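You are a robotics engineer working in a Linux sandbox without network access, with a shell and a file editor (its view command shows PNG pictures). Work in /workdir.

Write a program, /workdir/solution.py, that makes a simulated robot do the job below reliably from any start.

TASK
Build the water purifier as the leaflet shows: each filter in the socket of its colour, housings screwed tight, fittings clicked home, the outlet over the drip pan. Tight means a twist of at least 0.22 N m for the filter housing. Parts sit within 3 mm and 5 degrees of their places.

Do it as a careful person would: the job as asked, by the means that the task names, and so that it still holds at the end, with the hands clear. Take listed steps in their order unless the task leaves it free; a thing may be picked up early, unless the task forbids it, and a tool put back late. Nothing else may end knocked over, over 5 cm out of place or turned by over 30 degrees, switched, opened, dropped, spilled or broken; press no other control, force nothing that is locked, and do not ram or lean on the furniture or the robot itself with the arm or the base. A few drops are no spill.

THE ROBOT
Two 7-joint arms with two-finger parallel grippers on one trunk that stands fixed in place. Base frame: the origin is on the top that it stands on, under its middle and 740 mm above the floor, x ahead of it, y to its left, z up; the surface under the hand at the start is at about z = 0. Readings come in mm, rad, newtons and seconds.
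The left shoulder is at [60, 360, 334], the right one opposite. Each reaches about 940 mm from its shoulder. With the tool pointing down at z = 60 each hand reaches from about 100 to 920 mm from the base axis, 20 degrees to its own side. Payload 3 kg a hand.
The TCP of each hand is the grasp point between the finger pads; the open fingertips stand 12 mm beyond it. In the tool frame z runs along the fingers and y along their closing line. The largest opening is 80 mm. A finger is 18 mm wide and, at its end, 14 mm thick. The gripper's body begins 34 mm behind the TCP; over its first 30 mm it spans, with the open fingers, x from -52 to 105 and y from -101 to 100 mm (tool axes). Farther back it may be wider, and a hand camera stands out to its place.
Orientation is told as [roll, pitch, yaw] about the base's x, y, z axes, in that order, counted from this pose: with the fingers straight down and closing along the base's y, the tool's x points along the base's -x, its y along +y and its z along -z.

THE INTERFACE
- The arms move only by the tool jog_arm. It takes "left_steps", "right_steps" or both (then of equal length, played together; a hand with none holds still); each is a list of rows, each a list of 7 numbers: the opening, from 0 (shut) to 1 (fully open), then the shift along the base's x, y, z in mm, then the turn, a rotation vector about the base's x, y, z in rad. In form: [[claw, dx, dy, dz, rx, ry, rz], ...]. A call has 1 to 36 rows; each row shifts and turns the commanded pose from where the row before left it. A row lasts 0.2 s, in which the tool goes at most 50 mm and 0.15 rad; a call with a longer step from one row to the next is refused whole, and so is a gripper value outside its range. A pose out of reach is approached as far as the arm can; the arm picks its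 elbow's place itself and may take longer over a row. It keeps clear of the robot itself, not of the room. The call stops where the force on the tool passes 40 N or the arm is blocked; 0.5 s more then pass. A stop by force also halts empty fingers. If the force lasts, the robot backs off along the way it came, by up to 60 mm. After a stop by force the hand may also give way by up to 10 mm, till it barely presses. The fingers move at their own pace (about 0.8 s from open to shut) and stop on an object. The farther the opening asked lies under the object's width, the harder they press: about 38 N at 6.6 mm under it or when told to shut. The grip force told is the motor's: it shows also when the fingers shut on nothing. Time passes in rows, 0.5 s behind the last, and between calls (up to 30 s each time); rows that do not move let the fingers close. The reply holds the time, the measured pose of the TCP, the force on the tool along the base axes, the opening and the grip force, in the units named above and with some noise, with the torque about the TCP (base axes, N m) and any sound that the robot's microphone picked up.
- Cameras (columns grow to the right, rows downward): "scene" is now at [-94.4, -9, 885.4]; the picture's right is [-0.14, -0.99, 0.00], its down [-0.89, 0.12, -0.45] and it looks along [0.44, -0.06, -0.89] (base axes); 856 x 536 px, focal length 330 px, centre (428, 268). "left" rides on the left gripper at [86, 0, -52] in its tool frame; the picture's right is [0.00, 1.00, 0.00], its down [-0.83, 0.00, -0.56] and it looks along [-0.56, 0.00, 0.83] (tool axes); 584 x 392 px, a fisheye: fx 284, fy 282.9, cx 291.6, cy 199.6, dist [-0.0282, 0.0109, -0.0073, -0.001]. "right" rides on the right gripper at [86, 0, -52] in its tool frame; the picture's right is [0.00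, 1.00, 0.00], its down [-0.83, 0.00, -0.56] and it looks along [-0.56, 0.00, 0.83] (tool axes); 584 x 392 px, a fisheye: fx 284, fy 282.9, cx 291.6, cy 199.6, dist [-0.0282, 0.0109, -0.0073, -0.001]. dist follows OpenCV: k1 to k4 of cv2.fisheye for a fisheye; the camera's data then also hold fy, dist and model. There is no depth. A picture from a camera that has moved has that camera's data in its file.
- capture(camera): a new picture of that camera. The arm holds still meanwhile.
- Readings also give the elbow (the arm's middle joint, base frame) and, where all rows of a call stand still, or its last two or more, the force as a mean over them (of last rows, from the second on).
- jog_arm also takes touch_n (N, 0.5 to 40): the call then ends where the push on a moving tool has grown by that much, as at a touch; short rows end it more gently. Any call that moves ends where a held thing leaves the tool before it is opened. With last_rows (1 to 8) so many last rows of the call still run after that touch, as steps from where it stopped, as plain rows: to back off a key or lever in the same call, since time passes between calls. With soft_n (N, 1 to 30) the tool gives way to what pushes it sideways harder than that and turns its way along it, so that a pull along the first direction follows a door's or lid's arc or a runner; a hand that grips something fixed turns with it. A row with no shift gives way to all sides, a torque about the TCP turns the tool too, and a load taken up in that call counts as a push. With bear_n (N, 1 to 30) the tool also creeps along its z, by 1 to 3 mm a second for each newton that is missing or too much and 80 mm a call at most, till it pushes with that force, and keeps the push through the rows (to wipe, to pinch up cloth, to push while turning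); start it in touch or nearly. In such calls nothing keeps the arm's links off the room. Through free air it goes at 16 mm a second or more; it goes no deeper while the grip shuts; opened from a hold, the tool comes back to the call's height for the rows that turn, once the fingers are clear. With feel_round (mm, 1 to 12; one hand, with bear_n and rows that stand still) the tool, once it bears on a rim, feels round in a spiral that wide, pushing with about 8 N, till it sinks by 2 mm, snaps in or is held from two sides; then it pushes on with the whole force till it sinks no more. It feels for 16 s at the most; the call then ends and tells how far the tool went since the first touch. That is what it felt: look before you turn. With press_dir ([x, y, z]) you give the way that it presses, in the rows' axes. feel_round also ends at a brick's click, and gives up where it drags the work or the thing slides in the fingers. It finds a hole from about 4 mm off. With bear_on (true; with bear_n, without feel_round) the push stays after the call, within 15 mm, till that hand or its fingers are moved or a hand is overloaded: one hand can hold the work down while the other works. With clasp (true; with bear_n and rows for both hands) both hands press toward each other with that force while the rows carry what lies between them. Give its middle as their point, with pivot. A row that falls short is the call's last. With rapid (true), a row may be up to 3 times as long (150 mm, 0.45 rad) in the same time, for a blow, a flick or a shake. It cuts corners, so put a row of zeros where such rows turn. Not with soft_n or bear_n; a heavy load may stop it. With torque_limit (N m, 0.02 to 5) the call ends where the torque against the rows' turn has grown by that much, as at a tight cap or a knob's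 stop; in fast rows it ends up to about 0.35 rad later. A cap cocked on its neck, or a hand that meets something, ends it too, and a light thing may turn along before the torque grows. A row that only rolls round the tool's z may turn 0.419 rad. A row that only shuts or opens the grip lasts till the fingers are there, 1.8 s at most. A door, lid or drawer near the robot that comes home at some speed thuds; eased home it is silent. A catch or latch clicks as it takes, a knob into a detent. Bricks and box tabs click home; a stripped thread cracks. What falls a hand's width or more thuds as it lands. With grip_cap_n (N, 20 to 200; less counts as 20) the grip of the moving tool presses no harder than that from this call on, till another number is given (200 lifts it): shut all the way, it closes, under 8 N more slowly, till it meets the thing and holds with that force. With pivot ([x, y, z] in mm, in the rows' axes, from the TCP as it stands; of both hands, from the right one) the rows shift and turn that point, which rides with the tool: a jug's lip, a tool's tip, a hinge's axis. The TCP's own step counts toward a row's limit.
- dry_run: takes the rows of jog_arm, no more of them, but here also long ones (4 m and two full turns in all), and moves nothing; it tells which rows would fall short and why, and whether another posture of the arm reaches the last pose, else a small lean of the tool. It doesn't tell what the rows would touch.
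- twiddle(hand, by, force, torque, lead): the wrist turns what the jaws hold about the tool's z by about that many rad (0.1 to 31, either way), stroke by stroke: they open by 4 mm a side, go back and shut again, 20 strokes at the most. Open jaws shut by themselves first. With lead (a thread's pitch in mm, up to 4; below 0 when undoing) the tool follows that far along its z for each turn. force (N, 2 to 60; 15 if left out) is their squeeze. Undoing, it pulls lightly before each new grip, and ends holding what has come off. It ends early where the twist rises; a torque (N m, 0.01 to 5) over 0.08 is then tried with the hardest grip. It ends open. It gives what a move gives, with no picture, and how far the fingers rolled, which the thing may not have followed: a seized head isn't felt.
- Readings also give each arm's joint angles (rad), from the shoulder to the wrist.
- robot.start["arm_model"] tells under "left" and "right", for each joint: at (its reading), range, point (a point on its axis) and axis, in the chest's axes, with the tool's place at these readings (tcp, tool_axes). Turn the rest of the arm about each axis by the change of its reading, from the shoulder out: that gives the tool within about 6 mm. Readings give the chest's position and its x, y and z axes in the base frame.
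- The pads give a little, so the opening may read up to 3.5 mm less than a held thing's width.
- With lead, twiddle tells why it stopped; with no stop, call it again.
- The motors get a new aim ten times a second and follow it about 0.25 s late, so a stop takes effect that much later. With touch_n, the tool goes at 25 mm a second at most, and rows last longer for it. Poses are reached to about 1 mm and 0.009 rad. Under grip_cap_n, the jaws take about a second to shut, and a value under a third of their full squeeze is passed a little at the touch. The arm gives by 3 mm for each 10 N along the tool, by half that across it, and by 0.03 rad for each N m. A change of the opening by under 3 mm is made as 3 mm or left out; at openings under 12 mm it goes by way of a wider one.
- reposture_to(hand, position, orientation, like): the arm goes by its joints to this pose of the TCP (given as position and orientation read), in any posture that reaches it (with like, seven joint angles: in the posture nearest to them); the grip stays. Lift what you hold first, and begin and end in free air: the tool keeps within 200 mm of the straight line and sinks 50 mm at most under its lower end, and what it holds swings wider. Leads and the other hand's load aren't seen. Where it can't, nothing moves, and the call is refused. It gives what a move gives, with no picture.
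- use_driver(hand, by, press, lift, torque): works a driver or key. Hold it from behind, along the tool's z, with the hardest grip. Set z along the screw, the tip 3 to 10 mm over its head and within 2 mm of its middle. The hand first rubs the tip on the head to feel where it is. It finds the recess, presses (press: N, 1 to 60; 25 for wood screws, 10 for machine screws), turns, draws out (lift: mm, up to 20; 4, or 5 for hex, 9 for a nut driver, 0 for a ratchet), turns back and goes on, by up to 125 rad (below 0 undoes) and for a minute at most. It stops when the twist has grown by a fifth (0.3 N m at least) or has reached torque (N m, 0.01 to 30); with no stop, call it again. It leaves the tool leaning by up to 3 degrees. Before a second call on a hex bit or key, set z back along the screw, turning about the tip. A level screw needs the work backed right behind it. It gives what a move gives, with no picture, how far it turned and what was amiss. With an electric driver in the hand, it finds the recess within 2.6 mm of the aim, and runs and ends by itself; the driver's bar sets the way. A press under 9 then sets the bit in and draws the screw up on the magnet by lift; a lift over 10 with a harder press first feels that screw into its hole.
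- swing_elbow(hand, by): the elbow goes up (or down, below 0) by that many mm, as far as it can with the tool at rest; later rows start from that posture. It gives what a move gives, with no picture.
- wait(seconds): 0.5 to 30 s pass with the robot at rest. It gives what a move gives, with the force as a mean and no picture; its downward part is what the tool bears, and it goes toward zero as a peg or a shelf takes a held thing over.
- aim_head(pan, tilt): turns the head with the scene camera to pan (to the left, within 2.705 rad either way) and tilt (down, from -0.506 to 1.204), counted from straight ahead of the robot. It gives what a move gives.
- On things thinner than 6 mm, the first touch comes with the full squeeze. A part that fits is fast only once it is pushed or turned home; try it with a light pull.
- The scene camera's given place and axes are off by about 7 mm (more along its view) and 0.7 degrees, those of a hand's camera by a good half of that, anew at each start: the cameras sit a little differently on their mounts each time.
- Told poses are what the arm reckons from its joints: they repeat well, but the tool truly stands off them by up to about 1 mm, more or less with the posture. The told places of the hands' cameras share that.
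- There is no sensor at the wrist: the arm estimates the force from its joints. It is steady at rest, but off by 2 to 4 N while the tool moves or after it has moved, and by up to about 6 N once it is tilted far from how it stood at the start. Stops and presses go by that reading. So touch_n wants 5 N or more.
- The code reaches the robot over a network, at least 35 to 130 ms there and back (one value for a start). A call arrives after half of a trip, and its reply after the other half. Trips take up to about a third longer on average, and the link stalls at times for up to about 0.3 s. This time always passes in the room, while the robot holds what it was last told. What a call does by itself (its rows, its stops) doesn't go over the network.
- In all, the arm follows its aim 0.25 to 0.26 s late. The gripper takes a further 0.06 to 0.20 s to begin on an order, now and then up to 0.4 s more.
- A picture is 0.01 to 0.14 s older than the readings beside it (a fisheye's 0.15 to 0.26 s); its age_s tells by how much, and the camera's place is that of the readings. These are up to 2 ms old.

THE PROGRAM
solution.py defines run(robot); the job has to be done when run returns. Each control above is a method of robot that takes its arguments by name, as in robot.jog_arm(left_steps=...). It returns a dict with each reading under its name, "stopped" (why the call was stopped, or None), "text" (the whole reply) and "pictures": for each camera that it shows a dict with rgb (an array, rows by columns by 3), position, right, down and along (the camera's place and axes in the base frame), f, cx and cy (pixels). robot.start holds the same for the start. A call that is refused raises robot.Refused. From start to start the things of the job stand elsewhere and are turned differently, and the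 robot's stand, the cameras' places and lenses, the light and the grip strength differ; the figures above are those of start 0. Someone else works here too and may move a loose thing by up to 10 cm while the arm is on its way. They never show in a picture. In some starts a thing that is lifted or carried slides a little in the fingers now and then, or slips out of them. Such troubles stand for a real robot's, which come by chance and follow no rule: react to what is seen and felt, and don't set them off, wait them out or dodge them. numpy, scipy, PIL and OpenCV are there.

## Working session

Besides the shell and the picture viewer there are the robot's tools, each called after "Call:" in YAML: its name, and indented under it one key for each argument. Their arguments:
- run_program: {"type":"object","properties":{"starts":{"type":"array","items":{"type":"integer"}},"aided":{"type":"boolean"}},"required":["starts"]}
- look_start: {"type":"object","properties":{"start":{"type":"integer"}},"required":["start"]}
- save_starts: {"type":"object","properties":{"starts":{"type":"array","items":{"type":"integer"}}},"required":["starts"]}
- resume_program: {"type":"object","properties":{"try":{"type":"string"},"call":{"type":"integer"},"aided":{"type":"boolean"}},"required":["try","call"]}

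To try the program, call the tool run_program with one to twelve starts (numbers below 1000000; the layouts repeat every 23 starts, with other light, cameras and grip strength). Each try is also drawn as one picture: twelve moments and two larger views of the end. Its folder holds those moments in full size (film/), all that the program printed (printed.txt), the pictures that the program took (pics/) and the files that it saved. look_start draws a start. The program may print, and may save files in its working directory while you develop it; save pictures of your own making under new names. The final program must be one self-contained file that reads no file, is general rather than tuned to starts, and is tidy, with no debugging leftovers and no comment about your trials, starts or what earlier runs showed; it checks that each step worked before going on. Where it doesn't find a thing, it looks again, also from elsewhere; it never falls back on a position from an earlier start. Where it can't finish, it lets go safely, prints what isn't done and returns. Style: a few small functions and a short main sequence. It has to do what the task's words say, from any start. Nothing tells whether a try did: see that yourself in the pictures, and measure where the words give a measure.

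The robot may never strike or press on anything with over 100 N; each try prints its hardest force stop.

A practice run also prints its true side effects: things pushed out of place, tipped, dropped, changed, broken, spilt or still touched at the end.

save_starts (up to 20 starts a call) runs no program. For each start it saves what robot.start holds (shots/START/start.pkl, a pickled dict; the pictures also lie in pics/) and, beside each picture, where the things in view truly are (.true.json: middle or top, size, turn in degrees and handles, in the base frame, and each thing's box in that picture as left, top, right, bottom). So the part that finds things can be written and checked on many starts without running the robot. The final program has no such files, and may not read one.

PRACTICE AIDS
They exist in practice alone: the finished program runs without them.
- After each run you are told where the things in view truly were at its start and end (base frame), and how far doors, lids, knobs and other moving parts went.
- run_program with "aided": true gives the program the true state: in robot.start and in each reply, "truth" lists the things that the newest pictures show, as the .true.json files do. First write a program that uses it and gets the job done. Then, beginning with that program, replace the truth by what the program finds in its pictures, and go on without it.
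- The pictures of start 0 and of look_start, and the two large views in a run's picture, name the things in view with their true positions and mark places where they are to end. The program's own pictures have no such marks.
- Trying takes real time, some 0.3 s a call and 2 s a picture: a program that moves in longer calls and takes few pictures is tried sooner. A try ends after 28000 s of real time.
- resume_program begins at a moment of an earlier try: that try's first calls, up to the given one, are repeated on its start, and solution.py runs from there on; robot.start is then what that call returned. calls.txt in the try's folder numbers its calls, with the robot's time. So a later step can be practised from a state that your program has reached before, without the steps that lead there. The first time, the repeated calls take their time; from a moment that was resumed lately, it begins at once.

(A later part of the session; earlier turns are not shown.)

```bash
cd /workdir; cat src/40_plan.py src/50_robot.py
```

```text
# ---------------------------------------------------------------- planning

HOVER = 90
SWEEP = np.array([650, 650, 450, 550, 280, 280, 130])


class Thing:
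    """A shape at a pose; doubt is the gap, in mm, that an arm keeps from it at the least."""

    def __init__(self, shape, pose, doubt, kind=None):
        self.shape, self.pose, self.doubt, self.kind = shape, pose, doubt, kind
        self.seat, self.failed, self.seen = None, [], 0.

    @property
    def middle(self):
        return self.pose[:3, 3] + (self.pose[:3, :3] @ self.kind.middle if self.kind else 0)


class Clutter:
    """Things and balls to keep clear of."""

    def __init__(self, things, balls=(), reach=4):
        blocks = [(thing.pose @ solid.at, solid.half, solid.profile is not None, solid.bore, 0, thing.doubt)
                  for thing in things for solid in thing.shape]
        blocks += [(frame(ball[:3]), np.zeros(3), False, 0, ball[3], 15) for ball in balls]
        poses, self.half, self.turned, self.bore, self.radius, self.doubt = map(np.array, zip(*blocks))
        self.inverse, self.centre = inv(poses)[:, :3], poses[:, :3, 3]
        self.reach = norm(self.half, axis=1) + self.radius + reach * self.doubt

    def room(self, balls):
        """The gap round each ball, counted in doubts, up to four."""
        flat = balls.reshape(-1, 4)
        i, j = np.nonzero(cdist(flat[:, :3], self.centre) - flat[:, 3:] < self.reach)
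        p = np.einsum('nij,nj->ni', self.inverse[j], np.c_[flat[i, :3], np.ones(len(i))])
        turned = self.turned[j]
        p[turned, 0], p[turned, 1] = np.hypot(p[turned, 0], p[turned, 1]), 0
        d = np.abs(p) - self.half[j]
        d[:, 0] = np.where(self.bore[j] > 0, np.maximum(d[:, 0], self.bore[j] - p[:, 0]), d[:, 0])
        gap = norm(np.maximum(d, 0), axis=1) + np.minimum(d.max(1), 0) - self.radius[j] - flat[i, 3]
        room = np.full(len(flat), 4.)
        np.minimum.at(room, i, gap / self.doubt[j])
        return room.reshape(balls.shape[:-1])


def arm_room(side, clutter, q, in_hand):
    """The least room that postures leave to the clutter and to the arm itself."""
    balls = arm_balls(side, q, in_hand)
    coarse = balls[6][..., ::2, :]
    shoulder = ball_gap(np.concatenate(balls[4:6] + [coarse], -2), np.concatenate(balls[:2], -2))
    forearm = ball_gap(coarse, np.concatenate(balls[2:4] + [balls[4][..., :3, :]], -2))
    return np.minimum(clutter.room(np.concatenate(balls[1:], -2)).min(-1), np.minimum(shoulder - 25, forearm) / 6)


def rate(side, clutter, tools, hands, hover=HOVER):
    """For each tool pose, the cost and the posture of the best way to come down on it; inf where there is none."""
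    costs, best = np.full(len(tools), np.inf), np.zeros((len(tools), 7))
    hands = np.broadcast_to(hands, (len(tools), *hands.shape[-2:]))
    if len(tools) > 300:
        halves = [rate(side, clutter, *half, hover) for half in zip(np.array_split(tools, 2), np.array_split(hands, 2))]
        return [np.concatenate(both) for both in zip(*halves)]
    room = clutter.room(carry(tools, hands))
    k = np.flatnonzero(room.min(1) > 1)
    for lift in (.2, .5, 1):
        room[k] = np.minimum(room[k], clutter.room(carry(shift(z=lift * hover) @ tools[k], hands[k])))
        k = k[room[k].min(1) > 1]
    q, index = postures(side, tools[k])
    index = k[index]
    order = np.lexsort((strain(q), index))
    rank = np.arange(len(order)) - np.searchsorted(index[order], index[order])
    order = order[np.isin(rank, (0, 2, 5, 9, 14, 20, 28))]
    if len(order):
        q, index = q[order], index[order]
        above, reached = follow(side, q, shift(z=hover) @ tools[index])
        links = np.minimum(arm_room(side, clutter, q, hands[index, ::9] - (0, 0, 0, 8)),
                           arm_room(side, clutter, above, hands[index]))
        cost = (np.maximum(strain(q), strain(above)) + 2 * ((above - q) ** 2).sum(1) + .3 * (4 - links) ** 2
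                + .5 * (4 - np.sort(room[index], 1)[:, :12].mean(1)) ** 2)
        cost[~reached | (links < 1)] = np.inf
        order = np.argsort(-cost)
        costs[index[order]], best[index[order]] = cost[order], q[order]
    return costs, best


def route(side, clutter, start, goal, in_hand):
    """Postures that lead from start to goal with room to spare, found by growing a tree from either end."""
    random = np.random.default_rng()
    for spare in (18, 8, 0):
        balls = in_hand + (0, 0, 0, spare)
        ends = arm_room(side, clutter, np.array([start, goal]), balls)

        def clear(a, b):
            q = np.linspace(a, b, int(norm((b - a) * SWEEP) / 14) + 2)
            away = norm((q[:, None] - [start, goal]) * SWEEP, axis=-1)
            wanted = np.minimum(2, (ends - .1 + np.maximum(0, away - 25) / 20).min(1))
            return all((arm_room(side, clutter, q[k::4], balls) > wanted[k::4]).all() for k in range(min(4, len(q))))

        if clear(start, goal):
            return [goal]
        trees = [[start]], [[goal]]
        for attempt in range(300):
            if attempt % 5 < 3:
                near = start + random.random() * (goal - start) + random.normal(0, .25 + attempt / 250, 7)
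                via = near + random.random() * .4 * (PARKED - near)
            else:
                tip = trees[attempt % 2][random.integers(len(trees[attempt % 2]))][-1]
                via = follow(side, tip, frame(random.normal((0, 0, 80), 60)) @ link_frames(side, tip)[1])[0]
            via = np.clip(via, LIMITS[0] + .1, LIMITS[1] - .1)
            links, tool = link_frames(side, via)
            if spare and (tool[0, 3] < 0 or links[3][2, 3] < 480) or arm_room(side, clutter, via, balls) < 2:
                continue
            joined = []
            for tree in trees:
                branch = min(tree, key=lambda path: norm((path[-1] - via) * SWEEP))
                if clear(branch[-1], via):
                    tree.append(branch + [via])
                    joined.append(tree[-1])
            if len(joined) == 2:
                path, short = joined[0] + joined[1][-2::-1], [start]
                while len(path) > 1:
                    path = path[next((k for k in range(len(path) - 1, 1, -1) if clear(path[0], path[k])), 1):]
                    short.append(path[0])
                return short[1:]
    raise Trouble(f'no free way for the {side} arm')


# ---------------------------------------------------------------- the robot

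class Arm:
    """One arm; load is the part in its fingers, held that part's pose in the tool frame, hold its arm and grasp."""

    def __init__(self, cell, side):
        self.cell, self.side = cell, side
        self.opening = min(80., self.gap)
        self.load = self.held = self.hold = None

    def read(self, name):
        return np.array(self.cell.reading[f'{self.side}_{name}'], float)

    @property
    def gap(self):
        return float(self.read('finger_gap'))

    @property
    def joints(self):
        return self.read('joint angles')

    @property
    def tool(self):
        return frame(self.read('position'), Rotation.from_euler('xyz', self.read('orientation')).as_matrix()) @ DOWN

    def in_hand(self):
        hand = hand_balls(self.gap)
        return np.vstack([hand, carry(self.held, self.load.kind.balls)]) if self.load else hand

    def clutter(self, things=None, now=False):
        """The things to keep clear of, with the other arm where it is now or else where it parks."""
        other = next(arm for arm in self.cell.arms if arm is not self)
        balls = np.vstack(arm_balls(other.side, other.joints if now else PARKED, np.array([(0, 0, -65, 115.)])))
        return Clutter(self.cell.bounds + (self.cell.things() if things is None else things), balls)

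    def play(self, rows, **options):
        """Plays rows of shift and turn; tells why they were stopped, if they were."""
        rows = [[self.opening / 80, *map(float, row)] for row in rows]
        return self.cell.call('jog_arm', **{self.side + '_steps': rows}, **options)['stopped']

    def way_to(self, goal):
        return np.r_[(goal - self.tool)[:3, 3], rotvec(goal @ inv(self.tool))]

    def jog(self, goal, step=20., **options):
        """Goes straight toward a tool pose close by; tells why it was stopped, if it was."""
        way = self.way_to(goal)
        count = min(36, int(max(norm(way[:3]) / step, norm(way[3:]) / .1)) + 1)
        return self.play([way / count] * count, **options)

    def check_at(self, goal):
        if norm(self.way_to(goal) * (1, 1, 1, 60, 60, 60)) > 4:
            log('    missed by', self.way_to(goal))
            raise Trouble(f'the {self.side} hand did not get to its place')

    def go(self, goal, **options):
        """Goes straight to a tool pose close by, and makes sure that it got there."""
        if stopped := self.jog(goal, **options):
            raise Trouble(f'the {self.side} hand was hindered: {stopped}')
        self.check_at(goal)

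    def grip(self, opening, **options):
        self.opening = float(opening)
        self.play([np.zeros(6)], **options)

    def press(self, force):
        self.play([np.zeros(6)] * 5, bear_n=force, press_dir=[0, 0, -1])

    def shove(self, force):
        """Goes slowly down till it pushes with a force; unlike a press, this does not plunge where the work gives way."""
        missing = max(5, force - self.read('force')[2])
        self.jog(shift(z=-4 - missing / 3) @ self.tool, step=.7, touch_n=missing)

    def swing(self, q, depth=0):
        """Goes straight by the joints to a posture, in pieces that the robot accepts; tells whether it took that one."""
        start = self.joints
        path = link_frames(self.side, np.linspace(start, q, 9))[1]
        sag = min(path[0, 2, 3], path[-1, 2, 3]) - path[:, 2, 3].min()
        bulge = norm(path[:, :3, 3] - np.linspace(path[0, :3, 3], path[-1, :3, 3], 9), axis=1).max()
        if sag < 25 and bulge < 100:
            angles = Rotation.from_matrix((path[-1] @ DOWN)[:3, :3]).as_euler('xyz')
            with contextlib.suppress(self.cell.robot.Refused):
                if stopped := self.cell.call('reposture_to', hand=self.side, position=path[-1, :3, 3].tolist(),
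                                             orientation=angles.tolist(), like=q.tolist())['stopped']:
                    raise Trouble(f'the {self.side} arm was hindered: {stopped}')
                if np.abs(self.joints - q).max() > .25: log('  posture', start, q, self.joints)
                return np.abs(self.joints - q).max() < .25
            log('refused', depth, start, q)
        if depth < 3:
            return self.swing((start + q) / 2, depth + 1) and self.swing(q, depth + 1)
        self.go(path[-1], touch_n=15)
        return True

    def travel(self, q):
        """Goes round the clutter to a posture, and plans anew where the arm takes another one on the way."""
        for _ in range(4):
            if np.abs(q - self.joints).max() < .01 or all(
                    map(self.swing, route(self.side, self.clutter(now=True), self.joints, q, self.in_hand()))):
                return
        self.check_at(link_frames(self.side, q)[1])

    def reach(self, goal):
        """Goes through free air to a tool pose close by, keeping its posture."""
        for _ in range(3):
            q, reached = follow(self.side, self.joints, goal)
            if reached and self.swing(q):
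                return
        self.go(goal, touch_n=15)


class Cell:
    """The robot and what is known of the things round it."""

    def __init__(self, robot):
        self.robot, self.reading, self.heard = robot, robot.start, ''
        self.arms = [Arm(self, side) for side in MIRROR]
        self.cameras = {name: Camera() for name in (*MIRROR, 'scene')}
        self.bounds = [Thing([box(WOOD, (-1500, -1500, -50), (1500, 1500, 0), step=5000)], np.eye(4), 1.5),
                       Thing([box(DARK, (-1500, -110, 800), (-50, 110, 1000), step=5000),
                              box(DARK, (-1500, -30, 0), (-60, 30, 1500), step=5000)], np.eye(4), 10),
                       *(Thing([lathe(WHITE, [(103, 0), (103, 200)])], shift(60, y), 2) for y in (-360, 360))]
        self.fixtures, self.parts = robot_fixtures(), [Thing(kind.shape, None, 3, kind) for kind in KIT]
        self.base, self.leaflet = Thing(BASE, None, 1.5), Thing(LEAFLET, None, 6)
        self.active, self.middle, self.leads, self.searched = self.arms[0], None, [], []

    def call(self, name, **arguments):
        self.reading = getattr(self.robot, name)(**arguments)
        note(self, name, arguments)
        self.heard += ''.join(line for line in self.reading['text'].splitlines() if line.startswith('heard'))
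        for arm in self.arms:
            if arm.load and arm.gap < max(1, arm.load.kind.widths[arm.hold[1]] - 6):
                part, arm.load, part.pose = arm.load, None, arm.tool @ arm.held
                self.lose(part)
                raise Trouble(f'the {part.kind.name} slipped out of the fingers')
        return self.reading

    def look(self, name):
        self.call('wait', seconds=.5)
        balls = np.vstack([np.vstack(arm_balls(arm.side, arm.joints, hand_balls(arm.gap))) for arm in self.arms])
        reply = self.robot.capture(camera=name)
        dump(self, name, reply, balls)
        return View(reply['pictures'][name], self.cameras[name], balls)

    def use(self, arm, q):
        """Takes an arm to a posture, with the other one out of its way."""
        for other in self.arms:
            if other is not arm:
                other.travel(PARKED)
        self.active = arm
        arm.travel(q)

    def things(self, *but):
        but += tuple(arm.load for arm in self.arms)
        things = [*self.fixtures, self.leaflet, self.base, *self.parts]
        return [thing for thing in things if thing.pose is not None and thing not in but]

    def loose(self, kind=None):
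        return [part for part in self.parts if part.seat is None and kind in (None, part.kind)]

    def lost(self):
        return [part for part in self.parts if part.pose is None]

    def lose(self, part):
        """Forgets a part's pose, but keeps its last place as a lead for the search."""
        self.leads.append(part.middle * (1, 1, 0))
        part.pose = None

    def move_base(self, pose):
        self.base.pose = pose
        for part in self.parts:
            if part.seat is not None:
                part.pose = pose @ part.seat


def robot_fixtures():
    """The arms' feet and the post that bears the head."""
    foot = [lathe(WHITE, [(74, 0), (74, 60)]), lathe(WHITE, [(64, 60), (64, 150)]),
            box(WHITE, (-155, -95, 0), (-20, 95, 100), step=50)]
    post = [lathe(DARK, [(52, 0), (52, 45)]), box(DARK, (-40, -30, 45), (85, 30, 95), step=50),
            *(rod(DARK, (-.1 * z, 0, z), (-.1 * z - 15, 0, z + 150), 30) for z in range(0, 900, 150))]
    return [Thing(post, np.eye(4), 6), *(Thing(foot, shift(60, y), 5) for y in (-360, 360))]
```

```bash
cd /workdir; cat src/60_fit.py src/65_find.py
```

```text
# ---------------------------------------------------------------- fitting shapes to pictures

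FLAT = (20, 20, .15, .001, .001, .3)


class Sight:
    """The edges of a thing that a picture should show, with nothing before them."""

    def __init__(self, view, thing, others=()):
        self.view, self.thing = view, thing
        edges = np.vstack([np.c_[solid.edges, np.full(len(solid.edges), solid.colour)] for solid in thing.shape])
        T = inv(view.pose) @ thing.pose
        ray = unit(inv(T)[:3, 3] - edges[:, :3])
        first, second = ((edges[:, k:k + 3] * ray).sum(1) > 0 for k in (6, 9))
        keep = np.flatnonzero((first != second) | (first & second & (edges[:, 12] > 0)))
        whole = len(keep)
        keep = keep[sample(view.open, view.pixels(apply(T, edges[None, keep, :3])), cv2.INTER_NEAREST)[0] > 0]
        framed = len(keep) / whole
        keep = keep[::len(keep) // 900 + 1]
        path = edges[keep, None, :3] + ray[keep, None] * np.geomspace(.8, 110, 28)[:, None]
        clear = distance(thing.shape, np.eye(4), path).min(1, initial=1) > -.25
        bare = clear.sum()
        if len(others) and len(keep):
            path = apply(thing.pose, edges[keep, None, :3] + ray[keep, None] * np.geomspace(3, 330, 30)[:, None])
            before = norm(path - view.pose[:3, 3], axis=-1)
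            room = Clutter(others, reach=0).room(np.concatenate([path, 0 * path[..., :1]], -1))
            clear &= ((room > 0) | (before > np.minimum.accumulate(before, 1))).all(1)
        self.edges, self.outline = edges[keep[clear]], (first != second)[keep[clear]]
        self.inside, self.clear = view.cover([thing], 1), framed * clear.sum() / max(bare, 1)
        self.support = self.seen = self.agreement = 0.

    def measure(self, width):
        """For each edge sample: how far off, in pixels, the picture has it, how surely, and how a shift moves it."""
        T, pixels = inv(self.view.pose) @ self.thing.pose, self.view.pixels
        p = apply(T, self.edges[:, :3])
        uv = pixels(p)
        slope = np.stack([pixels(p + .1 * axis) - uv for axis in np.eye(3)], -1) * 10
        along, outward = (np.einsum('nij,nj->ni', slope, v @ T[:3, :3].T)
                          for v in (self.edges[:, 3:6], self.edges[:, 6:9] + self.edges[:, 9:12]))
        across = unit(along)[:, ::-1] * (1, -1)
        across *= np.where((across * outward).sum(1) < 0, -1, 1)[:, None]
        steps = np.arange(-2 * np.ceil(2.5 * width) - 7, 2 * np.ceil(2.5 * width) + 8) / 2
        lines = uv[:, None] + steps[:, None] * across[:, None]
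        rgb = sum(sample(self.view.rgb, lines + k * unit(along)[:, None], cv2.INTER_CUBIC) for k in (-1, 0, 1)) / 3
        chrome = self.edges[:, 13] == CHROME
        own = likeness(rgb)[np.arange(len(p)), :, np.where(chrome, STEEL, self.edges[:, 13]).astype(int)]
        inner, outer, steps = own[:, :-8], own[:, 8:], steps[4:-4]
        contrast = norm(rgb[:, 5:-3] - rgb[:, 3:-5], axis=-1)
        gate = np.where(self.outline[:, None], .05 + .3 * inner + ramp(inner - outer, 0, .5), .05 + .3 * np.maximum(inner, outer))
        peaks = np.zeros_like(contrast)
        peaks[:, 1:-1] = (contrast[:, 1:-1] >= contrast[:, :-2]) & (contrast[:, 1:-1] > contrast[:, 2:])
        strength = peaks * gate * contrast / (contrast + 12)
        i, k = np.arange(len(p)), (strength * np.exp(-.5 * (steps / width) ** 2)).argmax(1).clip(1, len(steps) - 2)
        a, b, c = (contrast[i, k + j] for j in (-1, 0, 1))
        offsets = steps[k] + np.clip(.25 * (c - a) / np.maximum(2 * b - a - c, 1e-3), -.25, .25)
        length = np.minimum(1, norm(along, axis=1)) * (1 - .7 * chrome)
        middle = len(steps) // 2
        rim = length * self.outline * (sample(self.inside, (uv + 3 * across)[None], cv2.INTER_NEAREST)[0] == 0)
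        self.seen = rim.sum()
        sharp = (np.abs(offsets) < 1) * ramp(b, 4, 12) * inner[:, middle]
        self.support = rim @ np.maximum(ramp((inner - outer)[:, middle], 0, .5), .7 * sharp) / (self.seen + 1e-9)
        self.agreement = (length * (np.abs(offsets) < 1) * ramp(b, 2, 8)).sum() / length.sum()
        return offsets, strength[i, k] * length, p, np.einsum('ni,nij->nj', across, slope)


def fit(sights, unknowns, widths):
    """Moves the unknowns till the edges lie on those in the pictures, searching ever more narrowly.

    An unknown is a thing, a camera or a view, with its six spreads and the frame they count in (for a thing)."""
    sights = [sight for sight in sights if len(sight.edges) > 8]
    prior = np.concatenate([spreads for _, spreads, _ in unknowns]) ** -2.
    total = np.zeros(len(prior))
    for width in widths if sights else ():
        rows = []
        for sight in sights:
            offsets, weights, p, pull = sight.measure(width)
            J = np.zeros((len(p), len(unknowns), 6))
            for k, (unknown, _, F) in enumerate(unknowns):
                if unknown is sight.thing:
                    T = inv(F) @ sight.view.pose
                    J[:, k] = np.c_[pull @ T[:3, :3].T, np.cross(apply(T, p), pull @ T[:3, :3].T)]
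                elif unknown in (sight.view, sight.view.camera):
                    J[:, k] = -np.c_[pull, np.cross(p, pull)]
            rows.append(np.c_[offsets, weights, J.reshape(len(p), -1)])
        rows, step = np.vstack(rows), np.zeros(len(prior))
        offsets, J = rows[:, 0], rows[:, 2:]
        for scale in (2, 1.2, .8, .6, .5, .5):
            weighted = J.T * rows[:, 1] / (1 + ((offsets - J @ step) / (scale * width)) ** 2) ** 2 / width ** 2
            step = np.linalg.solve(weighted @ J + np.diag(prior), weighted @ offsets - prior * total)
        total += step
        for (unknown, _, F), move in zip(unknowns, step.reshape(-1, 6)):
            if F is None:
                unknown.move(nudge(move))
            else:
                unknown.pose = F @ nudge(move) @ inv(F) @ unknown.pose


def settle(thing, views, others, spreads=FLAT, widths=(5, 4, 3, 2, 1.5, 1, 1), about=None):
    """Fits a thing's pose to the pictures; tells what share of its outline they bear out."""
    others, before = [other for other in others if other is not thing], thing.pose
    for stage in (widths[:-3], widths[-3:]):
        sights = [Sight(view, thing, others) for view in views]
        fit(sights, [(thing, spreads, frame(thing.middle) if about is None else about)], stage)
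    if thing.kind and thing.kind.alike is ALL_ROUND:
        thing.pose = thing.pose @ turn(2, -rotvec(inv(before) @ thing.pose)[2])
    thing.seen, thing.sights = sum(sight.seen for sight in sights), sights
    return sum(sight.seen * (.75 * sight.support + .25 * sight.agreement) for sight in sights) / (thing.seen + 5)


# ---------------------------------------------------------------- finding things

class Chart:
    """What colours the pictures agree on, in layers over a part of the table."""

    def __init__(self, views, known, low, high, heights=(4, 11, 18, 25.5, 44, 68, 94), cell=4.):
        self.heights, self.cell = np.array(heights, float), cell
        grid = np.meshgrid(self.heights, *(np.arange(a - 25 * cell, b + 25 * cell, cell) for a, b in zip(low, high)), indexing='ij')
        self.points = np.stack(grid[1:] + grid[:1], -1).astype(np.float32)
        points = self.points.reshape(-1, self.points.shape[2], 3)
        votes, total = np.zeros(points.shape[:2] + (8,), np.float32), np.zeros(points.shape[:2], np.float32)
        free = np.zeros_like(total)
        for view in views:
            p = apply(inv(view.pose).astype(np.float32), points)
            uv, colours = view.pixels(p), likeness(cv2.GaussianBlur(view.rgb, (0, 0), .6))
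            usable = sample(view.open & ~view.cover(known), uv, cv2.INTER_NEAREST)
            seen = np.dstack([sample(np.ascontiguousarray(half), uv) for half in (colours[..., :4], colours[..., 4:])])
            weight = usable * (400 / norm(p, axis=-1).clip(300)) ** 4
            votes += seen * weight[..., None]
            total += weight
            free = np.maximum(free, usable * seen[..., WOOD])
        votes /= total[..., None] + .02
        votes[..., WOOD] = np.where(total < .02, .5, (votes[..., WOOD] + free) / 2)
        self.votes = votes.reshape(self.points.shape[:3] + (8,))
        inner = ((self.points[0, ..., :2] > low) & (self.points[0, ..., :2] < high)).all(-1)
        bare = np.minimum(self.votes[0, ..., WOOD], 1.1 - self.votes[-1, ..., WHITE])
        self.cells = np.flatnonzero(inner & (cv2.erode(bare, np.ones((round(60 / cell),) * 2)) < .6))

    def probes(self, shape, pose, reach):
        """Points within a shape and round it, with the colours that they should have and their weights."""
        span = np.arange(-reach, reach, self.cell / 2)
        points = np.stack(np.meshgrid(span, span, np.r_[1.5, self.heights], indexing='ij'), -1)
        gaps = np.array([solid.distance(apply(inv(pose), points)) for solid in shape])
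        gap, colour = gaps.min(0), np.array([solid.colour for solid in shape])[gaps.argmin(0)]
        around = (gap.min(2, keepdims=True) > self.cell) & (gap < 2.5 * self.cell) & (points[..., 2] > 2)
        groups = [(gap < .5) & (colour == c) & (points[..., 2] > 2) for c in np.unique(colour) if c != CHROME]
        groups = [(points[g], colour[g]) for g in groups if g.any()] + [(points[around], colour[around] * WOOD)]
        picks = [np.random.default_rng(0).permutation(len(c))[:70] for _, c in groups]
        shares = np.array([len(c) for _, c in groups[:-1]]) ** .3
        weights = np.concatenate([np.full(len(k), w / len(k)) for k, w in zip(picks, [*shares / shares.sum(), 1])])
        return *(np.concatenate([group[i][k] for group, k in zip(groups, picks)]) for i in (0, 1)), weights

    def matches(self, shape, pose, reach, yaws, count):
        """The poses on the table that fit a shape best, with their scores; pose has it resting about the origin."""
        points, colours, weights = self.probes(shape, pose, reach)
        _, rows, columns, _ = self.votes.shape
        layers = np.abs(points[:, 2:] - self.heights).argmin(1) * rows * columns
        scores = []
        for yaw in yaws:
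            steps = np.round(points @ rot(2, yaw)[:2].T / self.cell).astype(int) @ (columns, 1)
            scores.append(self.votes.take(self.cells[:, None] * 8 + (layers + steps) * 8 + colours, mode='clip') @ weights - 1)
        scores, places, found = np.array(scores), self.points[0].reshape(-1, 3)[self.cells] * (1, 1, 0), []
        while len(found) < count and scores.size and scores.max() > .1:
            i, k = np.unravel_index(scores.argmax(), scores.shape)
            found.append((scores[i, k], frame(places[k], rot(2, yaws[i])) @ pose))
            scores[np.ix_(np.cos(yaws - yaws[i]) > .5, norm(places - places[k], axis=1) < 25)] = 0
        return found


def upright(pose):
    return pose[2, 2] > .9


def centred(kind, rest):
    return shift(*-apply(rest, kind.middle[None])[0, :2]) @ rest


def candidates(chart, kind, rest, count):
    pose, turns = centred(kind, rest), len(kind.alike) if upright(rest) else 1
    reach = norm(apply(pose, kind.balls[:, :3])[:, :2], axis=1).max()
    return chart.matches(kind.shape, pose, reach + 12, np.arange(0, 2 * np.pi / turns, 7 / reach if turns < 3 else 7), count)


def overlaps(thing, others):
    balls = carry(thing.pose, thing.kind.balls) * (1, 1, 1, 0)
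    return any(distance(other.shape, other.pose, balls[:, :3]).min() < -2 or other.kind and norm(other.middle - thing.middle) < 24
               for other in others if norm(other.middle - thing.middle) < 350)


def nearest_views(views, point, count):
    """The views that show a point best: from close by, well within the picture and not behind the robot."""
    def flaw(view):
        spots = point + 25 * np.r_[np.eye(3)[:2], -np.eye(3)[:2], np.zeros((1, 3))]
        shown = sample(view.open, view.project(spots)[None], cv2.INTER_NEAREST).mean()
        return norm(view.pose[:3, 3] - point) / (shown + .01)
    return sorted(views, key=flaw)[:count]


def recognise(views, known, lost, low, high):
    """Gives the lost parts the poses at which the pictures show such parts, where they do."""
    chart, known = Chart(views, known, low, high), list(known)
    for kind in PLAINEST_FIRST:
        wanted, offers = [part for part in lost if part.kind is kind], []
        for rest in kind.rests if wanted else ():
            matches = [(score, Thing(kind.shape, pose, 0, kind)) for score, pose in candidates(chart, kind, rest, 16)]
            for score, guess in [match for match in matches if not overlaps(match[1], known)][:2 * len(wanted) + 2]:
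                if sum(merit > score + .9 for merit, _, _ in offers) < len(wanted):
                    support = settle(guess, nearest_views(views, guess.middle, 3), known, widths=(3, 2, 2, 1.5, 1, 1))
                    offers.append((score + support, support, guess))
        for merit, support, guess in sorted(offers, key=lambda offer: -offer[0]):
            taken = wanted and support > .5 and not overlaps(guess, known)
            OFFERS.append((guess, merit - support, support, bool(taken)))
            if taken:
                known.append(wanted.pop())
                known[-1].pose = guess.pose


# ---------------------------------------------------------------- finding parts that lie anyhow

PLATE = [box(WHITE, (-185, -95, TOP - 1), (185, 95, TOP), step=8)]
FREELY = (6, 6, 6, .15, .15, .15)


def novelty(cell, view):
    """For each pixel, how much more it looks like each colour than like the bare table or base; and where that is told."""
    colours = likeness(cv2.GaussianBlur(view.rgb, (0, 0), .7))
    light = np.log(cv2.blur(cv2.morphologyEx(view.rgb[..., 1], cv2.MORPH_CLOSE, np.ones((3, 3))), (3, 3)) + 6)
    top = Thing([box(WOOD, (*10 - TABLE / 2, -1), (*TABLE / 2 - 10, 0), step=40)], frame(cell.middle), 0)
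    free = view.open & ~view.cover([*cell.things(cell.base), Thing(BASE[2:], cell.base.pose, 0)])
    plate = free & view.cover([Thing(PLATE, cell.base.pose, 0)], 1) > 0
    table = free & view.cover([top], 1) & ~view.cover([cell.base]) > 0
    bare = colours[..., WOOD].copy()
    if plate.sum() > 300:
        y, x = np.array(np.nonzero(plate)) / 300
        terms, weights = np.c_[x ** 0, x, y, x * x, x * y, y * y], np.ones(len(x))
        for _ in range(8):
            rest = light[plate] - terms @ np.linalg.lstsq(terms * weights[:, None], light[plate] * weights, rcond=None)[0]
            weights = 1 / (1 + (rest / .05) ** 2)
        bare[plate] = ramp(np.abs(rest), .16, .04) * ramp(colours[plate][:, WHITE], 0, .6)
    colours[..., CHROME] = 1
    gain = colours - bare[..., None]
    return np.where(gain > 0, gain, 1.5 * gain).astype(np.float32), (plate | table).astype(np.float32)


class Space:
    """A grid of points, each with the colours that the pictures show there unaccounted for, and its gap to known things."""

    def __init__(self, cell, views, low, high, step):
        self.low, self.step = np.array([*low, -step]), step
        grid = np.stack(np.meshgrid(*(np.arange(a, b, step) for a, b in zip(self.low, (*high, 190))), indexing='ij'), -1)
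        votes, total = np.zeros(grid.shape[:3] + (8,), np.float32), np.full(grid.shape[:3], .6, np.float32)
        for view in views:
            gain, told = novelty(cell, view)
            halves = gain[..., :4].copy(), gain[..., 4:].copy()
            for k, points in enumerate(grid):
                p = apply(inv(view.pose), points)
                uv = view.pixels(p)
                weight = sample(told, uv) * (350 / norm(p, axis=-1).clip(350)) ** 3
                votes[k] += np.dstack([sample(half, uv) for half in halves]) * weight[..., None]
                total[k] += weight
        votes /= total[..., None]
        clutter = Clutter([Thing(thing.shape, thing.pose, 3) for thing in cell.things() + cell.bounds])
        self.gap = 3 * np.concatenate([clutter.room(np.dstack([points, 0 * points[..., 0]])).ravel() for points in grid])
        self.size, self.points, self.votes = grid.shape[:3], grid.reshape(-1, 3), votes.reshape(-1, 8)
        self.votes[self.gap < -2] = -1.5

    def index(self, points):
        return np.ravel_multi_index(np.moveaxis(np.round((points - self.low) / self.step).astype(int), -1, 0), self.size, 'clip')

    def scorer(self, kind):
        """A measure of how well poses of a part, about its middle, fill what is unaccounted for and rest on something;
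        and the points within the part that it goes by, with their colours."""
        cloud = np.random.default_rng(0).uniform(kind.points.min(0) - 10, kind.points.max(0) + 10, (30000, 3))
        gaps = np.array([solid.distance(cloud) for solid in kind.shape])
        gap, colours = gaps.min(0), np.array([solid.colour for solid in kind.shape])[gaps.argmin(0)]
        own = np.unique(colours)
        within = np.concatenate([np.flatnonzero((gap < 0) & (gap > -3) & (colours == c))[:80 // len(own)] for c in own])
        probes, n = np.r_[within, np.flatnonzero((gap > 5) & (gap < 9))[:50]], len(within)
        cloud, colours = cloud[probes] - kind.middle, colours[probes]

        def score(poses):
            k = self.index(apply(poses, cloud))
            votes = self.votes[k, colours]
            return votes[:, :n].mean(1) - .5 * votes[:, n:].clip(0).mean(1) - .03 * (self.gap[k[:, :n]].min(1) - 4).clip(0)
        return score, cloud[:n], colours[:n]

    def matches(self, kind, count):
        """The best poses for a part at different places and attitudes, with their scores, climbed to from many guesses."""
        random, (score, cloud, colours) = np.random.default_rng(), self.scorer(kind)
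        anchors, poses = random.integers(len(cloud), size=30000), frame(R=Rotation.random(30000).as_matrix())
        for colour in np.unique(colours):
            chance, k = self.votes[:, colour].clip(1e-3).astype(float) ** 3, colours[anchors] == colour
            poses[k, :3, 3] = random.choice(self.points, k.sum(), p=chance / chance.sum())
        poses[:, :3, 3] -= np.einsum('nij,nj->ni', poses[:, :3, :3], cloud[anchors])
        scores, ups = score(poses), attitudes(kind)

        def ranks():
            niche = np.c_[poses[:, :2, 3] // 90, (poses[:, 2, :3] @ ups.reshape(-1, 3).T).argmax(1) % ups.shape[1]] @ (9000, 90, 1)
            order = np.lexsort((-scores, niche))
            return (np.arange(len(order)) - np.searchsorted(niche[order], niche[order]))[np.argsort(order)]

        for kept, spread in zip(np.geomspace(2500, 600, 90).astype(int), np.geomspace(7, 1.2, 90)):
            best = np.argsort(.008 * ranks() - scores)[:kept]
            poses, scores = poses[best], scores[best]
            moves = random.normal(0, spread, (kept, 6)) * (random.random((kept, 6)) < .6)
            tried = poses @ frame(moves[:, :3], Rotation.from_rotvec(moves[:, 3:] / norm(cloud, axis=1).mean()).as_matrix())
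            better = (new := score(tried)) > scores
            poses[better], scores[better] = tried[better], new[better]
        best = np.argsort(ranks() - scores)[:count]
        return [(scores[k], poses[k] @ frame(-kind.middle)) for k in best if scores[k] > max(0, scores.max() - .35)]


def attitudes(kind):
    """Directions in a part that may point up, some 45 degrees apart, for each of its turns that look alike."""
    ups = np.zeros((len(kind.alike), 0, 3))
    for up in unit(np.array([v for v in itertools.product((0, -1, 1), repeat=3) if any(v)])):
        if (ups @ up < .95).all():
            ups = np.concatenate([ups, (kind.alike[:, :3, :3] @ up)[:, None]], 1)
    return ups


def as_rested(kind, pose):
    """The pose of rest on the table that is nearest to a pose, and whether the two are all but the same."""
    rests = (kind.rests[:, None] @ kind.alike).reshape(-1, 4, 4)
    rest = rests[np.argmax(rests[:, 2, :3] @ pose[2, :3])]
    R = pose @ inv(rest)
    rest = turn(2, np.arctan2(R[1, 0] - R[0, 1], R[0, 0] + R[1, 1])) @ rest
    way = apply(pose - rest, kind.middle[None])[0]
    return shift(*way[:2]) @ rest, R[2, 2] > .975 and abs(way[2]) < 5


def astray(part):
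    return not as_rested(part.kind, part.pose)[1]


def guesses(cell, views, low, high, step, count):
    """Where and how the pictures show the lost parts: pairs of a merit and a thing, the best first."""
    space, found = Space(cell, views, low, high, step), []
    for kind in {part.kind for part in cell.lost()}:
        for score, pose in space.matches(kind, count):
            guess = Thing(kind.shape, pose, 0, kind)
            shown = nearest_views(views, guess.middle, 4)
            support = settle(guess, shown, cell.things(), FREELY, (6, 4, 3, 2, 1.5, 1, 1))
            if kind is GASKET and guess.pose[2, 2] < 0:
                guess.pose = guess.pose @ shift(z=8) @ turn(0, np.pi)
            if not astray(guess):
                guess.pose = as_rested(kind, guess.pose)[0]
                support = settle(guess, shown, cell.things(), widths=(3, 2, 1.5, 1, 1)) + .05
            guess.info = score, support
            found.append((.5 * score + support, guess))
    return sorted(found, key=lambda pair: -pair[0])
```

```bash
cd /workdir; cat src/70_survey.py src/75_search.py src/80_choose.py
```

```text
# ---------------------------------------------------------------- looking round




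def find_table(view):
    """The middle of the table top, where a rectangle of its size covers the most wood."""
    x, y = np.meshgrid(np.arange(-250, 1000, 5.), np.arange(-1400, 1400, 5.), indexing='ij')
    uv = view.project(np.stack([x, y, 0 * x], -1))
    r, g, b = np.moveaxis(sample(view.rgb, uv), -1, 0)
    votes = sample(view.open, uv, cv2.INTER_NEAREST) * (((r > 1.3 * g) & (g > 1.2 * b)) - .3)
    score = cv2.boxFilter(votes, -1, TABLE[::-1] // 5, borderType=cv2.BORDER_CONSTANT)
    best = score > score.max() - .002
    return np.array([x[best].mean(), y[best].mean(), 0])


def walls(middle):
    """Bounds behind the table and at both its ends."""
    x, y = TABLE / 2
    shape = [box(WHITE, low, high, step=5000) for low, high in (
        ((x + 20, -2000, -700), (x + 300, 2000, 1500)), ((-1500, y + 20, -700), (1500, y + 300, 1500)),
        ((-1500, -y - 400, -700), (1500, -y - 150, 1500)))]
    return Thing(shape, frame(middle), 15)


def look_from(cell, tools, sides=MIRROR):
    """Takes a hand to the easiest of these poses, the other one out of its way, and takes a picture."""
    choices = []
    for arm in cell.arms:
        if arm.side in sides:
            costs, q = rate(arm.side, arm.clutter(), tools, arm.in_hand(), hover=0)
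            costs += .15 * ((q - arm.joints) ** 2).sum(1)
            choices.append((costs.min(), q[costs.argmin()], arm))
    cost, q, arm = min(choices, key=lambda choice: choice[0])
    if np.isfinite(cost):
        cell.use(arm, q)
        return cell.look(arm.side)


@contextlib.contextmanager
def unknown_space(cell, shape):
    """Keeps the arms out of a space in which unseen things may stand."""
    cell.bounds.append(thing := Thing(shape, np.eye(4), 10))
    try:
        yield
    finally:
        cell.bounds.remove(thing)


def unknown_table(cell):
    return unknown_space(cell, [box(WOOD, (-100, -1200, 0), (900, 1200, 110), step=5000),
                                box(WOOD, (560, -1200, 0), (900, 1200, 290), step=5000)])


def get_ready(cell):
    """Parks the arms and finds the table."""
    for arm in cell.arms:
        x, y, z = arm.tool[:3, 3]
        arm.jog(shift(min(0, 560 - x), 0, max(0, 450 - z)) @ arm.tool, step=40)
    with unknown_table(cell):
        for arm in cell.arms:
            arm.travel(PARKED)
    cell.call('aim_head', pan=0, tilt=1.15)
    cell.middle = find_table(cell.look('scene'))
    cell.bounds.append(walls(cell.middle))


def survey(cell, scatter=0):
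    """Pictures of the whole table from above; with scatter, from other places each time."""
    views, random = [], np.random.default_rng()
    for k, y in enumerate(np.linspace(-560, 560, 5)):
        for x in (-190, 130)[::(-1) ** k]:
            spot = cell.middle + (x, y, 0) + random.uniform(-scatter, scatter, 3) * (1, 1, 0)
            views.append(look_from(cell, viewpoints(spot, 440, [0, .2, -.2]), ['left' if spot[1] > 0 else 'right']))
    return [view for view in views if view]


def base_matches(cell, views, yaws, count):
    chart = Chart(views, cell.fixtures, cell.middle[:2] - TABLE / 2, cell.middle[:2] + TABLE / 2, (20, 38, 56), 8.)
    return chart.matches(BASE, np.eye(4), 215, yaws, count)


def find_base(cell, views):
    matches = base_matches(cell, views, np.arange(0, 2 * np.pi, .05), 1)
    if not matches or matches[0][0] < .45:
        raise Trouble('the purifier base is not to be seen')
    cell.move_base(matches[0][1])


def circle_base(cell):
    """Pictures of the base from several sides, with either hand."""
    views = []
    for arm in sorted(cell.arms, key=lambda arm: -norm(arm.joints - PARKED)):
        for k, spins in enumerate(np.array([[8, 7, 6, 5], [2, 3, 1, 4], [22, 21, 23, 20], [16, 17, 18, 19]])):
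            tools = viewpoints(cell.base.middle + (0, 0, TOP), (270, 230)[k % 2], (0, .25, .5))
            views.append(look_from(cell, tools.reshape(24, -1, 4, 4)[spins].reshape(-1, 4, 4), [arm.side]))
    return [view for view in views if view]


def calibrate(cell, views):
    """Fits the base's pose and the hand cameras' seats on their mounts to pictures of the base."""
    base = cell.base
    for widths, slack in (((7, 6, 5, 4, 3), .01), ((3, 2, 2, 1.5), .1), ((1.5, 1, 1), .1)):
        unknowns = [(base, (20, 20, .1, .0005, .0005, .1), frame(base.middle))]
        unknowns += [(cell.cameras[side], (4, 4, 6, .008, .008, .008), None) for side in MIRROR]
        unknowns += [(view, np.repeat([slack, slack / 1000], 3), None) for view in views]
        fit(sights := [Sight(view, base, cell.fixtures) for view in views], unknowns, widths)
    log('base', p6(cell.base.pose), [p6(cell.cameras[side].mount) for side in MIRROR], np.round([sight.support for sight in sights], 2))
    if np.percentile([sight.support for sight in sights], 25) < .4:
        raise Trouble('the pictures do not agree on the place of the base')


def find_leaflet(cell, views):
    chart = Chart(views, cell.things(), cell.middle[:2] + (0, -400), cell.middle[:2] + (380, 400), (6, 20), 10.)
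    matches = chart.matches(LEAFLET, np.eye(4), 250, np.arange(-.5, .5, .03) - QUARTER, 6)
    guesses = [Thing(LEAFLET, pose, 6) for _, pose in matches]
    support = [settle(guess, nearest_views(views, guess.middle, 4), cell.things(), widths=(10, 8, 6, 4, 3, 2, 1.5))
               for guess in guesses]
    log('leaflet', np.round(support, 2))
    if max(support, default=0) < .4:
        raise Trouble('the leaflet is not to be seen')
    cell.leaflet.pose = guesses[np.argmax(support)].pose


def filter_seats(cell, views):
    """For each filter, the seat of the socket that has its colour."""
    rims = (cell.base.pose @ np.array(SEATS)[:, None] @ ALL_ROUND @ shift(20.8, 0, RIM - TOP))[..., :3, 3]
    looks = sum((likeness(sample(view.rgb, view.project(rims))) * sample(view.open, view.project(rims))[..., None]).mean(1)
                for view in views)
    colours = [colour for _, colour in SOCKETS.values()]
    log('sockets', (looks[:, colours] / len(views)).round(2).tolist())
    return [SEATS[k] for k in max(itertools.permutations(range(4)), key=lambda order: looks[order, colours].sum())]


def take_stock(cell, scatter):
    """Finds the base, the leaflet and the parts; returns the seats of the filters."""
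    cell.base.pose = cell.leaflet.pose = None
    for camera in cell.cameras.values():
        camera.mount = np.eye(4)
    with unknown_table(cell):
        views = survey(cell, scatter)
        find_base(cell, views)
        close = circle_base(cell)
    calibrate(cell, close + nearest_views(views, cell.base.middle, 6))
    find_leaflet(cell, views + close)
    recognise(views + close, cell.things(), cell.parts, cell.middle[:2] - TABLE / 2 + 20, cell.middle[:2] + TABLE / 2 - 20)
    save(cell, 'survey.pkl')
    return filter_seats(cell, close)


def look_round(cell):
    """Takes stock of the table, again from other places if need be; returns the seats of the filters."""
    get_ready(cell)
    for scatter in (0, 60):
        with contextlib.suppress(Trouble):
            return take_stock(cell, scatter)
    return take_stock(cell, 60)


# ---------------------------------------------------------------- looking again

WIDE = (8, 6, 4, 3, 2, 1.5, 1)


def look_at(cell, point, distance=300):
    """Pictures of a place from four sides, with the hands kept over whatever may stand on the table."""
    arm = cell.active
    if (low := (carry(arm.tool, arm.in_hand()) @ (0, 0, 1, -1)).min()) < 120:
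        arm.jog(shift(z=140 - low) @ arm.tool, step=30)
    with unknown_space(cell, [box(WOOD, (-100, -1200, 0), (900, 1200, 115), step=5000)]):
        views = [look_from(cell, side) for side in viewpoints(point, distance, (-.45, -.65)).reshape(4, -1, 4, 4)]
        if sum(map(bool, views)) < 3:
            views += [look_from(cell, side) for side in viewpoints(point, 380, (.3, 0, -.3)).reshape(3, -1, 4, 4)]
    return [view for view in views if view]


def has_left(cell, part, views):
    """Whether pictures that show a part's place well fail to show the part there. Several close ones also refit its pose."""
    shown = [view for view in nearest_views(views, part.middle, 4)
             if norm(view.pose[:3, 3] - part.middle) < 600 and Sight(view, part, cell.things(part)).clear > .6]
    if not shown:
        return False
    guess = Thing(part.shape, part.pose, 0, part.kind)
    support = settle(guess, shown, cell.things(part), (3, 3, .15, .001, .001, .05), (3, 2, 1.5, 1, 1))
    if support < .5: log('    left?', part.kind.name, part.middle, '%.2f' % support, len(shown), off(cell, part))
    if len(shown) < 3 or astray(part):
        return support < .27
    if support > .6 and norm(shown[2].pose[:3, 3] - part.middle) < 450:
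        part.pose = guess.pose
    return support < .42


def recheck(cell, views):
    for part in cell.loose():
        if part.pose is not None and has_left(cell, part, views):
            cell.lose(part)


def adopt(cell, guess):
    part = next(part for part in cell.lost() if part.kind is guess.kind)
    part.pose = guess.pose
    for seat in SEATS if part.kind is GASKET else ():
        if norm(part.middle - apply(cell.base.pose @ seat, GASKET.middle[None])) < 3.5:
            part.seat, part.pose = seat, cell.base.pose @ seat
    log('  found', part.kind.name, part.middle.round(), 'tilt %.0f' % np.degrees(np.arccos(part.pose[2, 2].clip(-1, 1))), np.round(guess.info, 2), 'astray' * astray(part), off(cell, part))


def identify(cell, place):
    """Looks closely at a place and takes note of the lost parts that it plainly shows; returns the next best guess."""
    TAG[:] = ['close', str(COUNT[0])]
    views = look_at(cell, place, 240)
    TAG[:] = []
    recheck(cell, views)
    while cell.lost() and (found := guesses(cell, views, place[:2] - 120, place[:2] + 120, 3, 20)):
        log('    guesses', [(g.kind.name, *np.round(g.info, 2).tolist()) for _, g in found[:4]])
        if found[0][0] < .85:
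            return found[:1]
        adopt(cell, found[0][1])
    return []


def refind(cell, part):
    """Looks how a part has come to lie."""
    cell.lose(part)
    identify(cell, cell.leads[-1])
    if part.pose is None:
        raise Trouble(f'the {part.kind.name} is not where it was left')
    cell.leads.pop()


def sweep(cell, views, spot, reach):
    """Places where pictures of a wide area may show the lost parts, the likeliest first."""
    recheck(cell, views)
    low, high = cell.middle[:2] - TABLE / 2, cell.middle[:2] + TABLE / 2
    found = guesses(cell, views, np.maximum(low, spot[:2] - reach), np.minimum(high, spot[:2] + reach), 5, 30)
    found.sort(key=lambda pair: .3 * sum(norm(pair[1].middle - place) < 70 for place in cell.searched) - pair[0])
    log('  sweep', reach, [(g.kind.name, g.middle.round().tolist(), round(m, 2)) for m, g in found[:4]], 't%.0f' % cell.reading['time'])
    return [guess.middle for _, guess in found]


def search(cell, spot):
    """Finds the base and the parts that have left their places: at the leads, then round a spot, then all over the table."""
    views, doubtful, places = refind_base(cell), [], []
    recheck(cell, views)

    def visit(targets, count):
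        for place in targets:
            if count and (cell.lost() or not places) and all(norm((place - other)[:2]) > 60 for other in places):
                count -= 1
                places.append(place)
                log('  place', place.round(), 't%.0f' % cell.reading['time'])
                doubtful.extend(identify(cell, place))

    visit(cell.leads, 8)
    if cell.lost():
        views += look_at(cell, spot, 360)
        visit(sweep(cell, views, spot, 330), len(cell.lost()) + 1)
    if cell.lost():
        with unknown_table(cell):
            views += survey(cell, 60)
        visit(sweep(cell, views, spot, 2000), len(cell.lost()) + 2)
    cell.leads, cell.searched = [], cell.searched + places if cell.lost() else []
    for merit, guess in sorted(doubtful, key=lambda pair: -pair[0]):
        if merit > .5 and any(part.kind is guess.kind for part in cell.lost()) and not overlaps(guess, cell.things(cell.base)):
            adopt(cell, guess)


def sight_base(cell, views, pose):
    """The base as pictures show it near a pose, and what share of its outline they bear out."""
    guess = Thing(BASE, pose, 0)
    others = [Thing(part.shape, pose @ inv(cell.base.pose) @ part.pose, 2) for part in cell.parts if part.seat is not None]
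    others += cell.fixtures + [part for part in cell.loose() if part.pose is not None]
    return guess, settle(guess, views, others, (6, 6, .15, .001, .001, .03), WIDE)


def refind_base(cell):
    """Measures the base's pose anew, since it may slide or be moved; returns the pictures."""
    views, before = look_at(cell, cell.base.middle + (0, 0, TOP)), cell.base.pose
    guess, support = sight_base(cell, views, before)
    if support < .5:
        yaws = np.arctan2(before[1, 0], before[0, 0]) + np.arange(-.8, .8, .04)
        poses = [before] + [pose for _, pose in base_matches(cell, views, yaws, 4)]
        guess, support = max((sight_base(cell, views, pose) for pose in poses), key=lambda pair: pair[1])
    log('    refind base %.2f' % support, p6(inv(before) @ guess.pose))
    if support < .4:
        raise Trouble('the purifier base is not to be seen')
    cell.move_base(guess.pose)
    log('    ', base_off(cell, 0))
    return views


def base_stays(cell, views):
    guess, support = sight_base(cell, views, cell.base.pose)
    corners = np.array([(-150, 0, TOP), (150, 0, TOP)])
    log('    base %.2f' % support, p6(inv(cell.base.pose) @ guess.pose)[[0, 1, 5]], base_off(cell, 0))
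    return support > .5 and norm(apply(guess.pose, corners) - apply(cell.base.pose, corners), axis=1).max() < 1.6


# ---------------------------------------------------------------- choosing grasps

DETOUR = 9


class Holds:
    """For each arm and grasp, the cheapest of several poses at which to hold a part, with its cost and posture.

    Askew, the wide open hand comes down at an angle to the part, which the fingers then turn into line."""

    def __init__(self, cell, kind, poses, things, hover=HOVER, play=PLAY, askew=False, spare=False):
        grasps = kind.grasps[:None if spare else kind.usual]
        self.hover, self.openings = hover, np.minimum(80, kind.widths[:len(grasps)] + play)
        poses = poses[:, None] + 0 * grasps
        if askew:
            pivots = frame((poses @ grasps)[..., :3, 3])
            poses = np.concatenate([pivots @ turn(2, angle) @ inv(pivots) @ poses for angle in (-.5, -.3, .3, .5)])
        tools = (poses @ grasps).reshape(-1, 4, 4)
        hands = np.tile([hand_balls(opening) for opening in self.openings], (len(poses), 1, 1))
        costs, q = zip(*(rate(arm.side, arm.clutter(things), tools, hands, hover) for arm in cell.arms))
        costs = np.reshape(costs + 2 * (1 + tools[:, 2, 2]) + 3 * askew, (2, len(poses), -1))
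        best, each = costs.argmin(1), np.arange(len(grasps))
        self.costs, self.poses = costs.min(1), poses[best, each]
        self.q = np.reshape(q, (2, len(poses), -1, 7))[[[0], [1]], best, each]

    def shun(self, failed):
        """Makes the holds that have failed dearer; returns the lowest cost."""
        for side, grasp in failed:
            self.costs[:, grasp:grasp + 1] += 2
            self.costs[side, grasp:grasp + 1] += 1.5
        return self.costs.min()


def pickups(cell, part, extra=(), spare=False):
    """The holds for taking a part up from where it rests; in a tight spot, with more poses, a shorter way and less play."""
    kind, things = part.kind, [*cell.things(part), Thing(part.shape, part.pose, 1), *extra]
    finer = turn(2, np.arange(72) * np.pi / 36) if len(kind.alike) > 2 and not spare else kind.alike
    ways, found = [(kind.alike, things, HOVER), (finer, things, 45, 9)], []
    if kind is not JUMPER and not upright(part.pose):
        ways.append((kind.alike, things, 45, 80, True))
    for turns, *way in ways:
        found.append(Holds(cell, kind, part.pose @ turns, *way, spare=spare))
        if found[-1].shun(part.failed) < DETOUR:
            break
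    if spare and all(np.isinf(holds.costs).all() for holds in found):
        found = [Holds(cell, kind, part.pose @ finer, [Thing(t.shape, t.pose, t.doubt / 4) for t in things], 45, 6, spare=True)]
        found[0].shun(part.failed)
    return min(found, key=lambda holds: holds.costs.min())


def releases(kind, held, width):
    """Tool poses that stand a held part on the table at the origin, with the angle by which each leaves it from rest."""
    ups = (kind.rests[:, None] @ kind.alike @ inv(held))[..., 2, :3].reshape(-1, 3)
    rolls, tilts = np.radians([*itertools.product(range(-30, 31, 10), range(-90, 91, 6))]).T
    rolls, tilts = np.r_[rolls, np.arcsin(ups[:, 1].clip(-1, 1))], np.r_[tilts, np.arctan2(ups[:, 0], -ups[:, 2])]
    tools = turn(0, rolls) @ turn(1, tilts) @ DOWN
    lowest = apply(tools @ held, kind.balls[:, :3])[..., 2].min(1)
    tools = frame(-np.c_[apply(tools @ held, kind.middle[None])[:, 0, :2], lowest]) @ tools
    clear = (carry(tools, hand_balls(min(80, width + PLAY))) @ (0, 0, 1, -1)).min(1) > 1.8
    return tools, np.where(clear, np.arccos((tools[:, 2, :3] @ ups.T).max(1).clip(-1, 1)), np.inf)


def towers(cell):
    """The housings as they will stand on the base."""
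    return [Thing(HOUSING.shape, cell.base.pose @ seat @ shift(z=8), 2) for seat in SEATS]


def free_spots(cell, part, count=4):
    """Places on the table with much room round them."""
    spots = np.array([*itertools.product(range(220, 561, 20), cell.middle[1] + np.arange(-600, 601, 20), [15.])])
    room = np.min([distance(thing.shape, thing.pose, spots) for thing in cell.things(part) + cell.bounds[1:]]
                  + [norm(spots - lead, axis=1) - 100 for lead in cell.leads], 0)
    merit = np.where(room > 45, np.minimum(room, 150) - norm(spots[:, :2] - (380, 0), axis=1) / 12, -np.inf)
    found = []
    while len(found) < count and np.isfinite(merit.max()):
        found.append(spots[merit.argmax()] * (1, 1, 0))
        merit[norm(spots - found[-1], axis=1) < 150] = -np.inf
    return found


def stopovers(cell, part):
    """Where a part can be set down for a new grasp: the holds for setting it down and for taking it up again."""
    kind, things, found = part.kind, cell.things(part) + towers(cell), []
    for spot, rest in itertools.product(free_spots(cell, part), kind.rests):
        for yaw in ALL_ROUND[:24 // len(kind.alike) if upright(rest) else 24:3]:
            poses = frame(spot) @ yaw @ centred(kind, rest) @ kind.alike
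            if Clutter(things).room(carry(poses[0], kind.balls)).min() > 3.9:
                up = down = Holds(cell, kind, poses, things)
                if upright(rest) and len(kind.leans) > 1:
                    down = Holds(cell, kind, (poses[:, None] @ kind.leans).reshape(-1, 4, 4), things)
                down.costs += 0 if upright(rest) else 1
                found.append((down, up))
    return found


def choose(cell, part, start, home):
    """Given the holds for a part at its start and at its home: the hold to take, and the holds at its next goal."""
    goals, ways = [home], home.costs[None]
    if np.isfinite(start.costs).any() and (start.costs + home.costs).min() > DETOUR:
        stops = stopovers(cell, part)
        goals += [down for down, _ in stops]
        for _ in range(2):
            ways = np.array([home.costs] + [down.costs + DETOUR + (up.costs + ways.min(0)).min() for down, up in stops])
    total = start.costs + ways
    log('  plan', part.kind.name, 'direct %.1f best %.1f' % (total[0].min(), total.min()))
    if np.isinf(total.min()):
        raise Blocked(f'no way to move the {part.kind.name}', part)
    goal, *hold = np.unravel_index(total.argmin(), total.shape)
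    return tuple(hold), goals[goal]


def choose_spot(arm):
    """Where a hand best sets its load aside: the load's pose and the arm's posture."""
    cell, part = arm.cell, arm.load
    tools, leans = releases(part.kind, arm.held, part.kind.widths[arm.hold[1]])
    costs = 12 * leans + 2 * tools[:, 2, 2]
    best, things = np.argsort(costs)[:8], cell.things() + towers(cell)
    tools = (frame(free_spots(cell, part))[:, None, None] @ ALL_ROUND[:, None] @ tools[best]).reshape(-1, 4, 4)
    more, q = rate(arm.side, arm.clutter(things), tools, hand_balls(min(80, arm.gap + PLAY)))
    costs = np.resize(costs[best], len(more)) + more + 5 * (4 - Clutter(things).room(carry(tools @ arm.held, part.kind.balls)).min(1))
    if np.isinf(costs.min()):
        raise Trouble(f'no place to set down the {part.kind.name}')
    return tools[costs.argmin()] @ arm.held, q[costs.argmin()]
```

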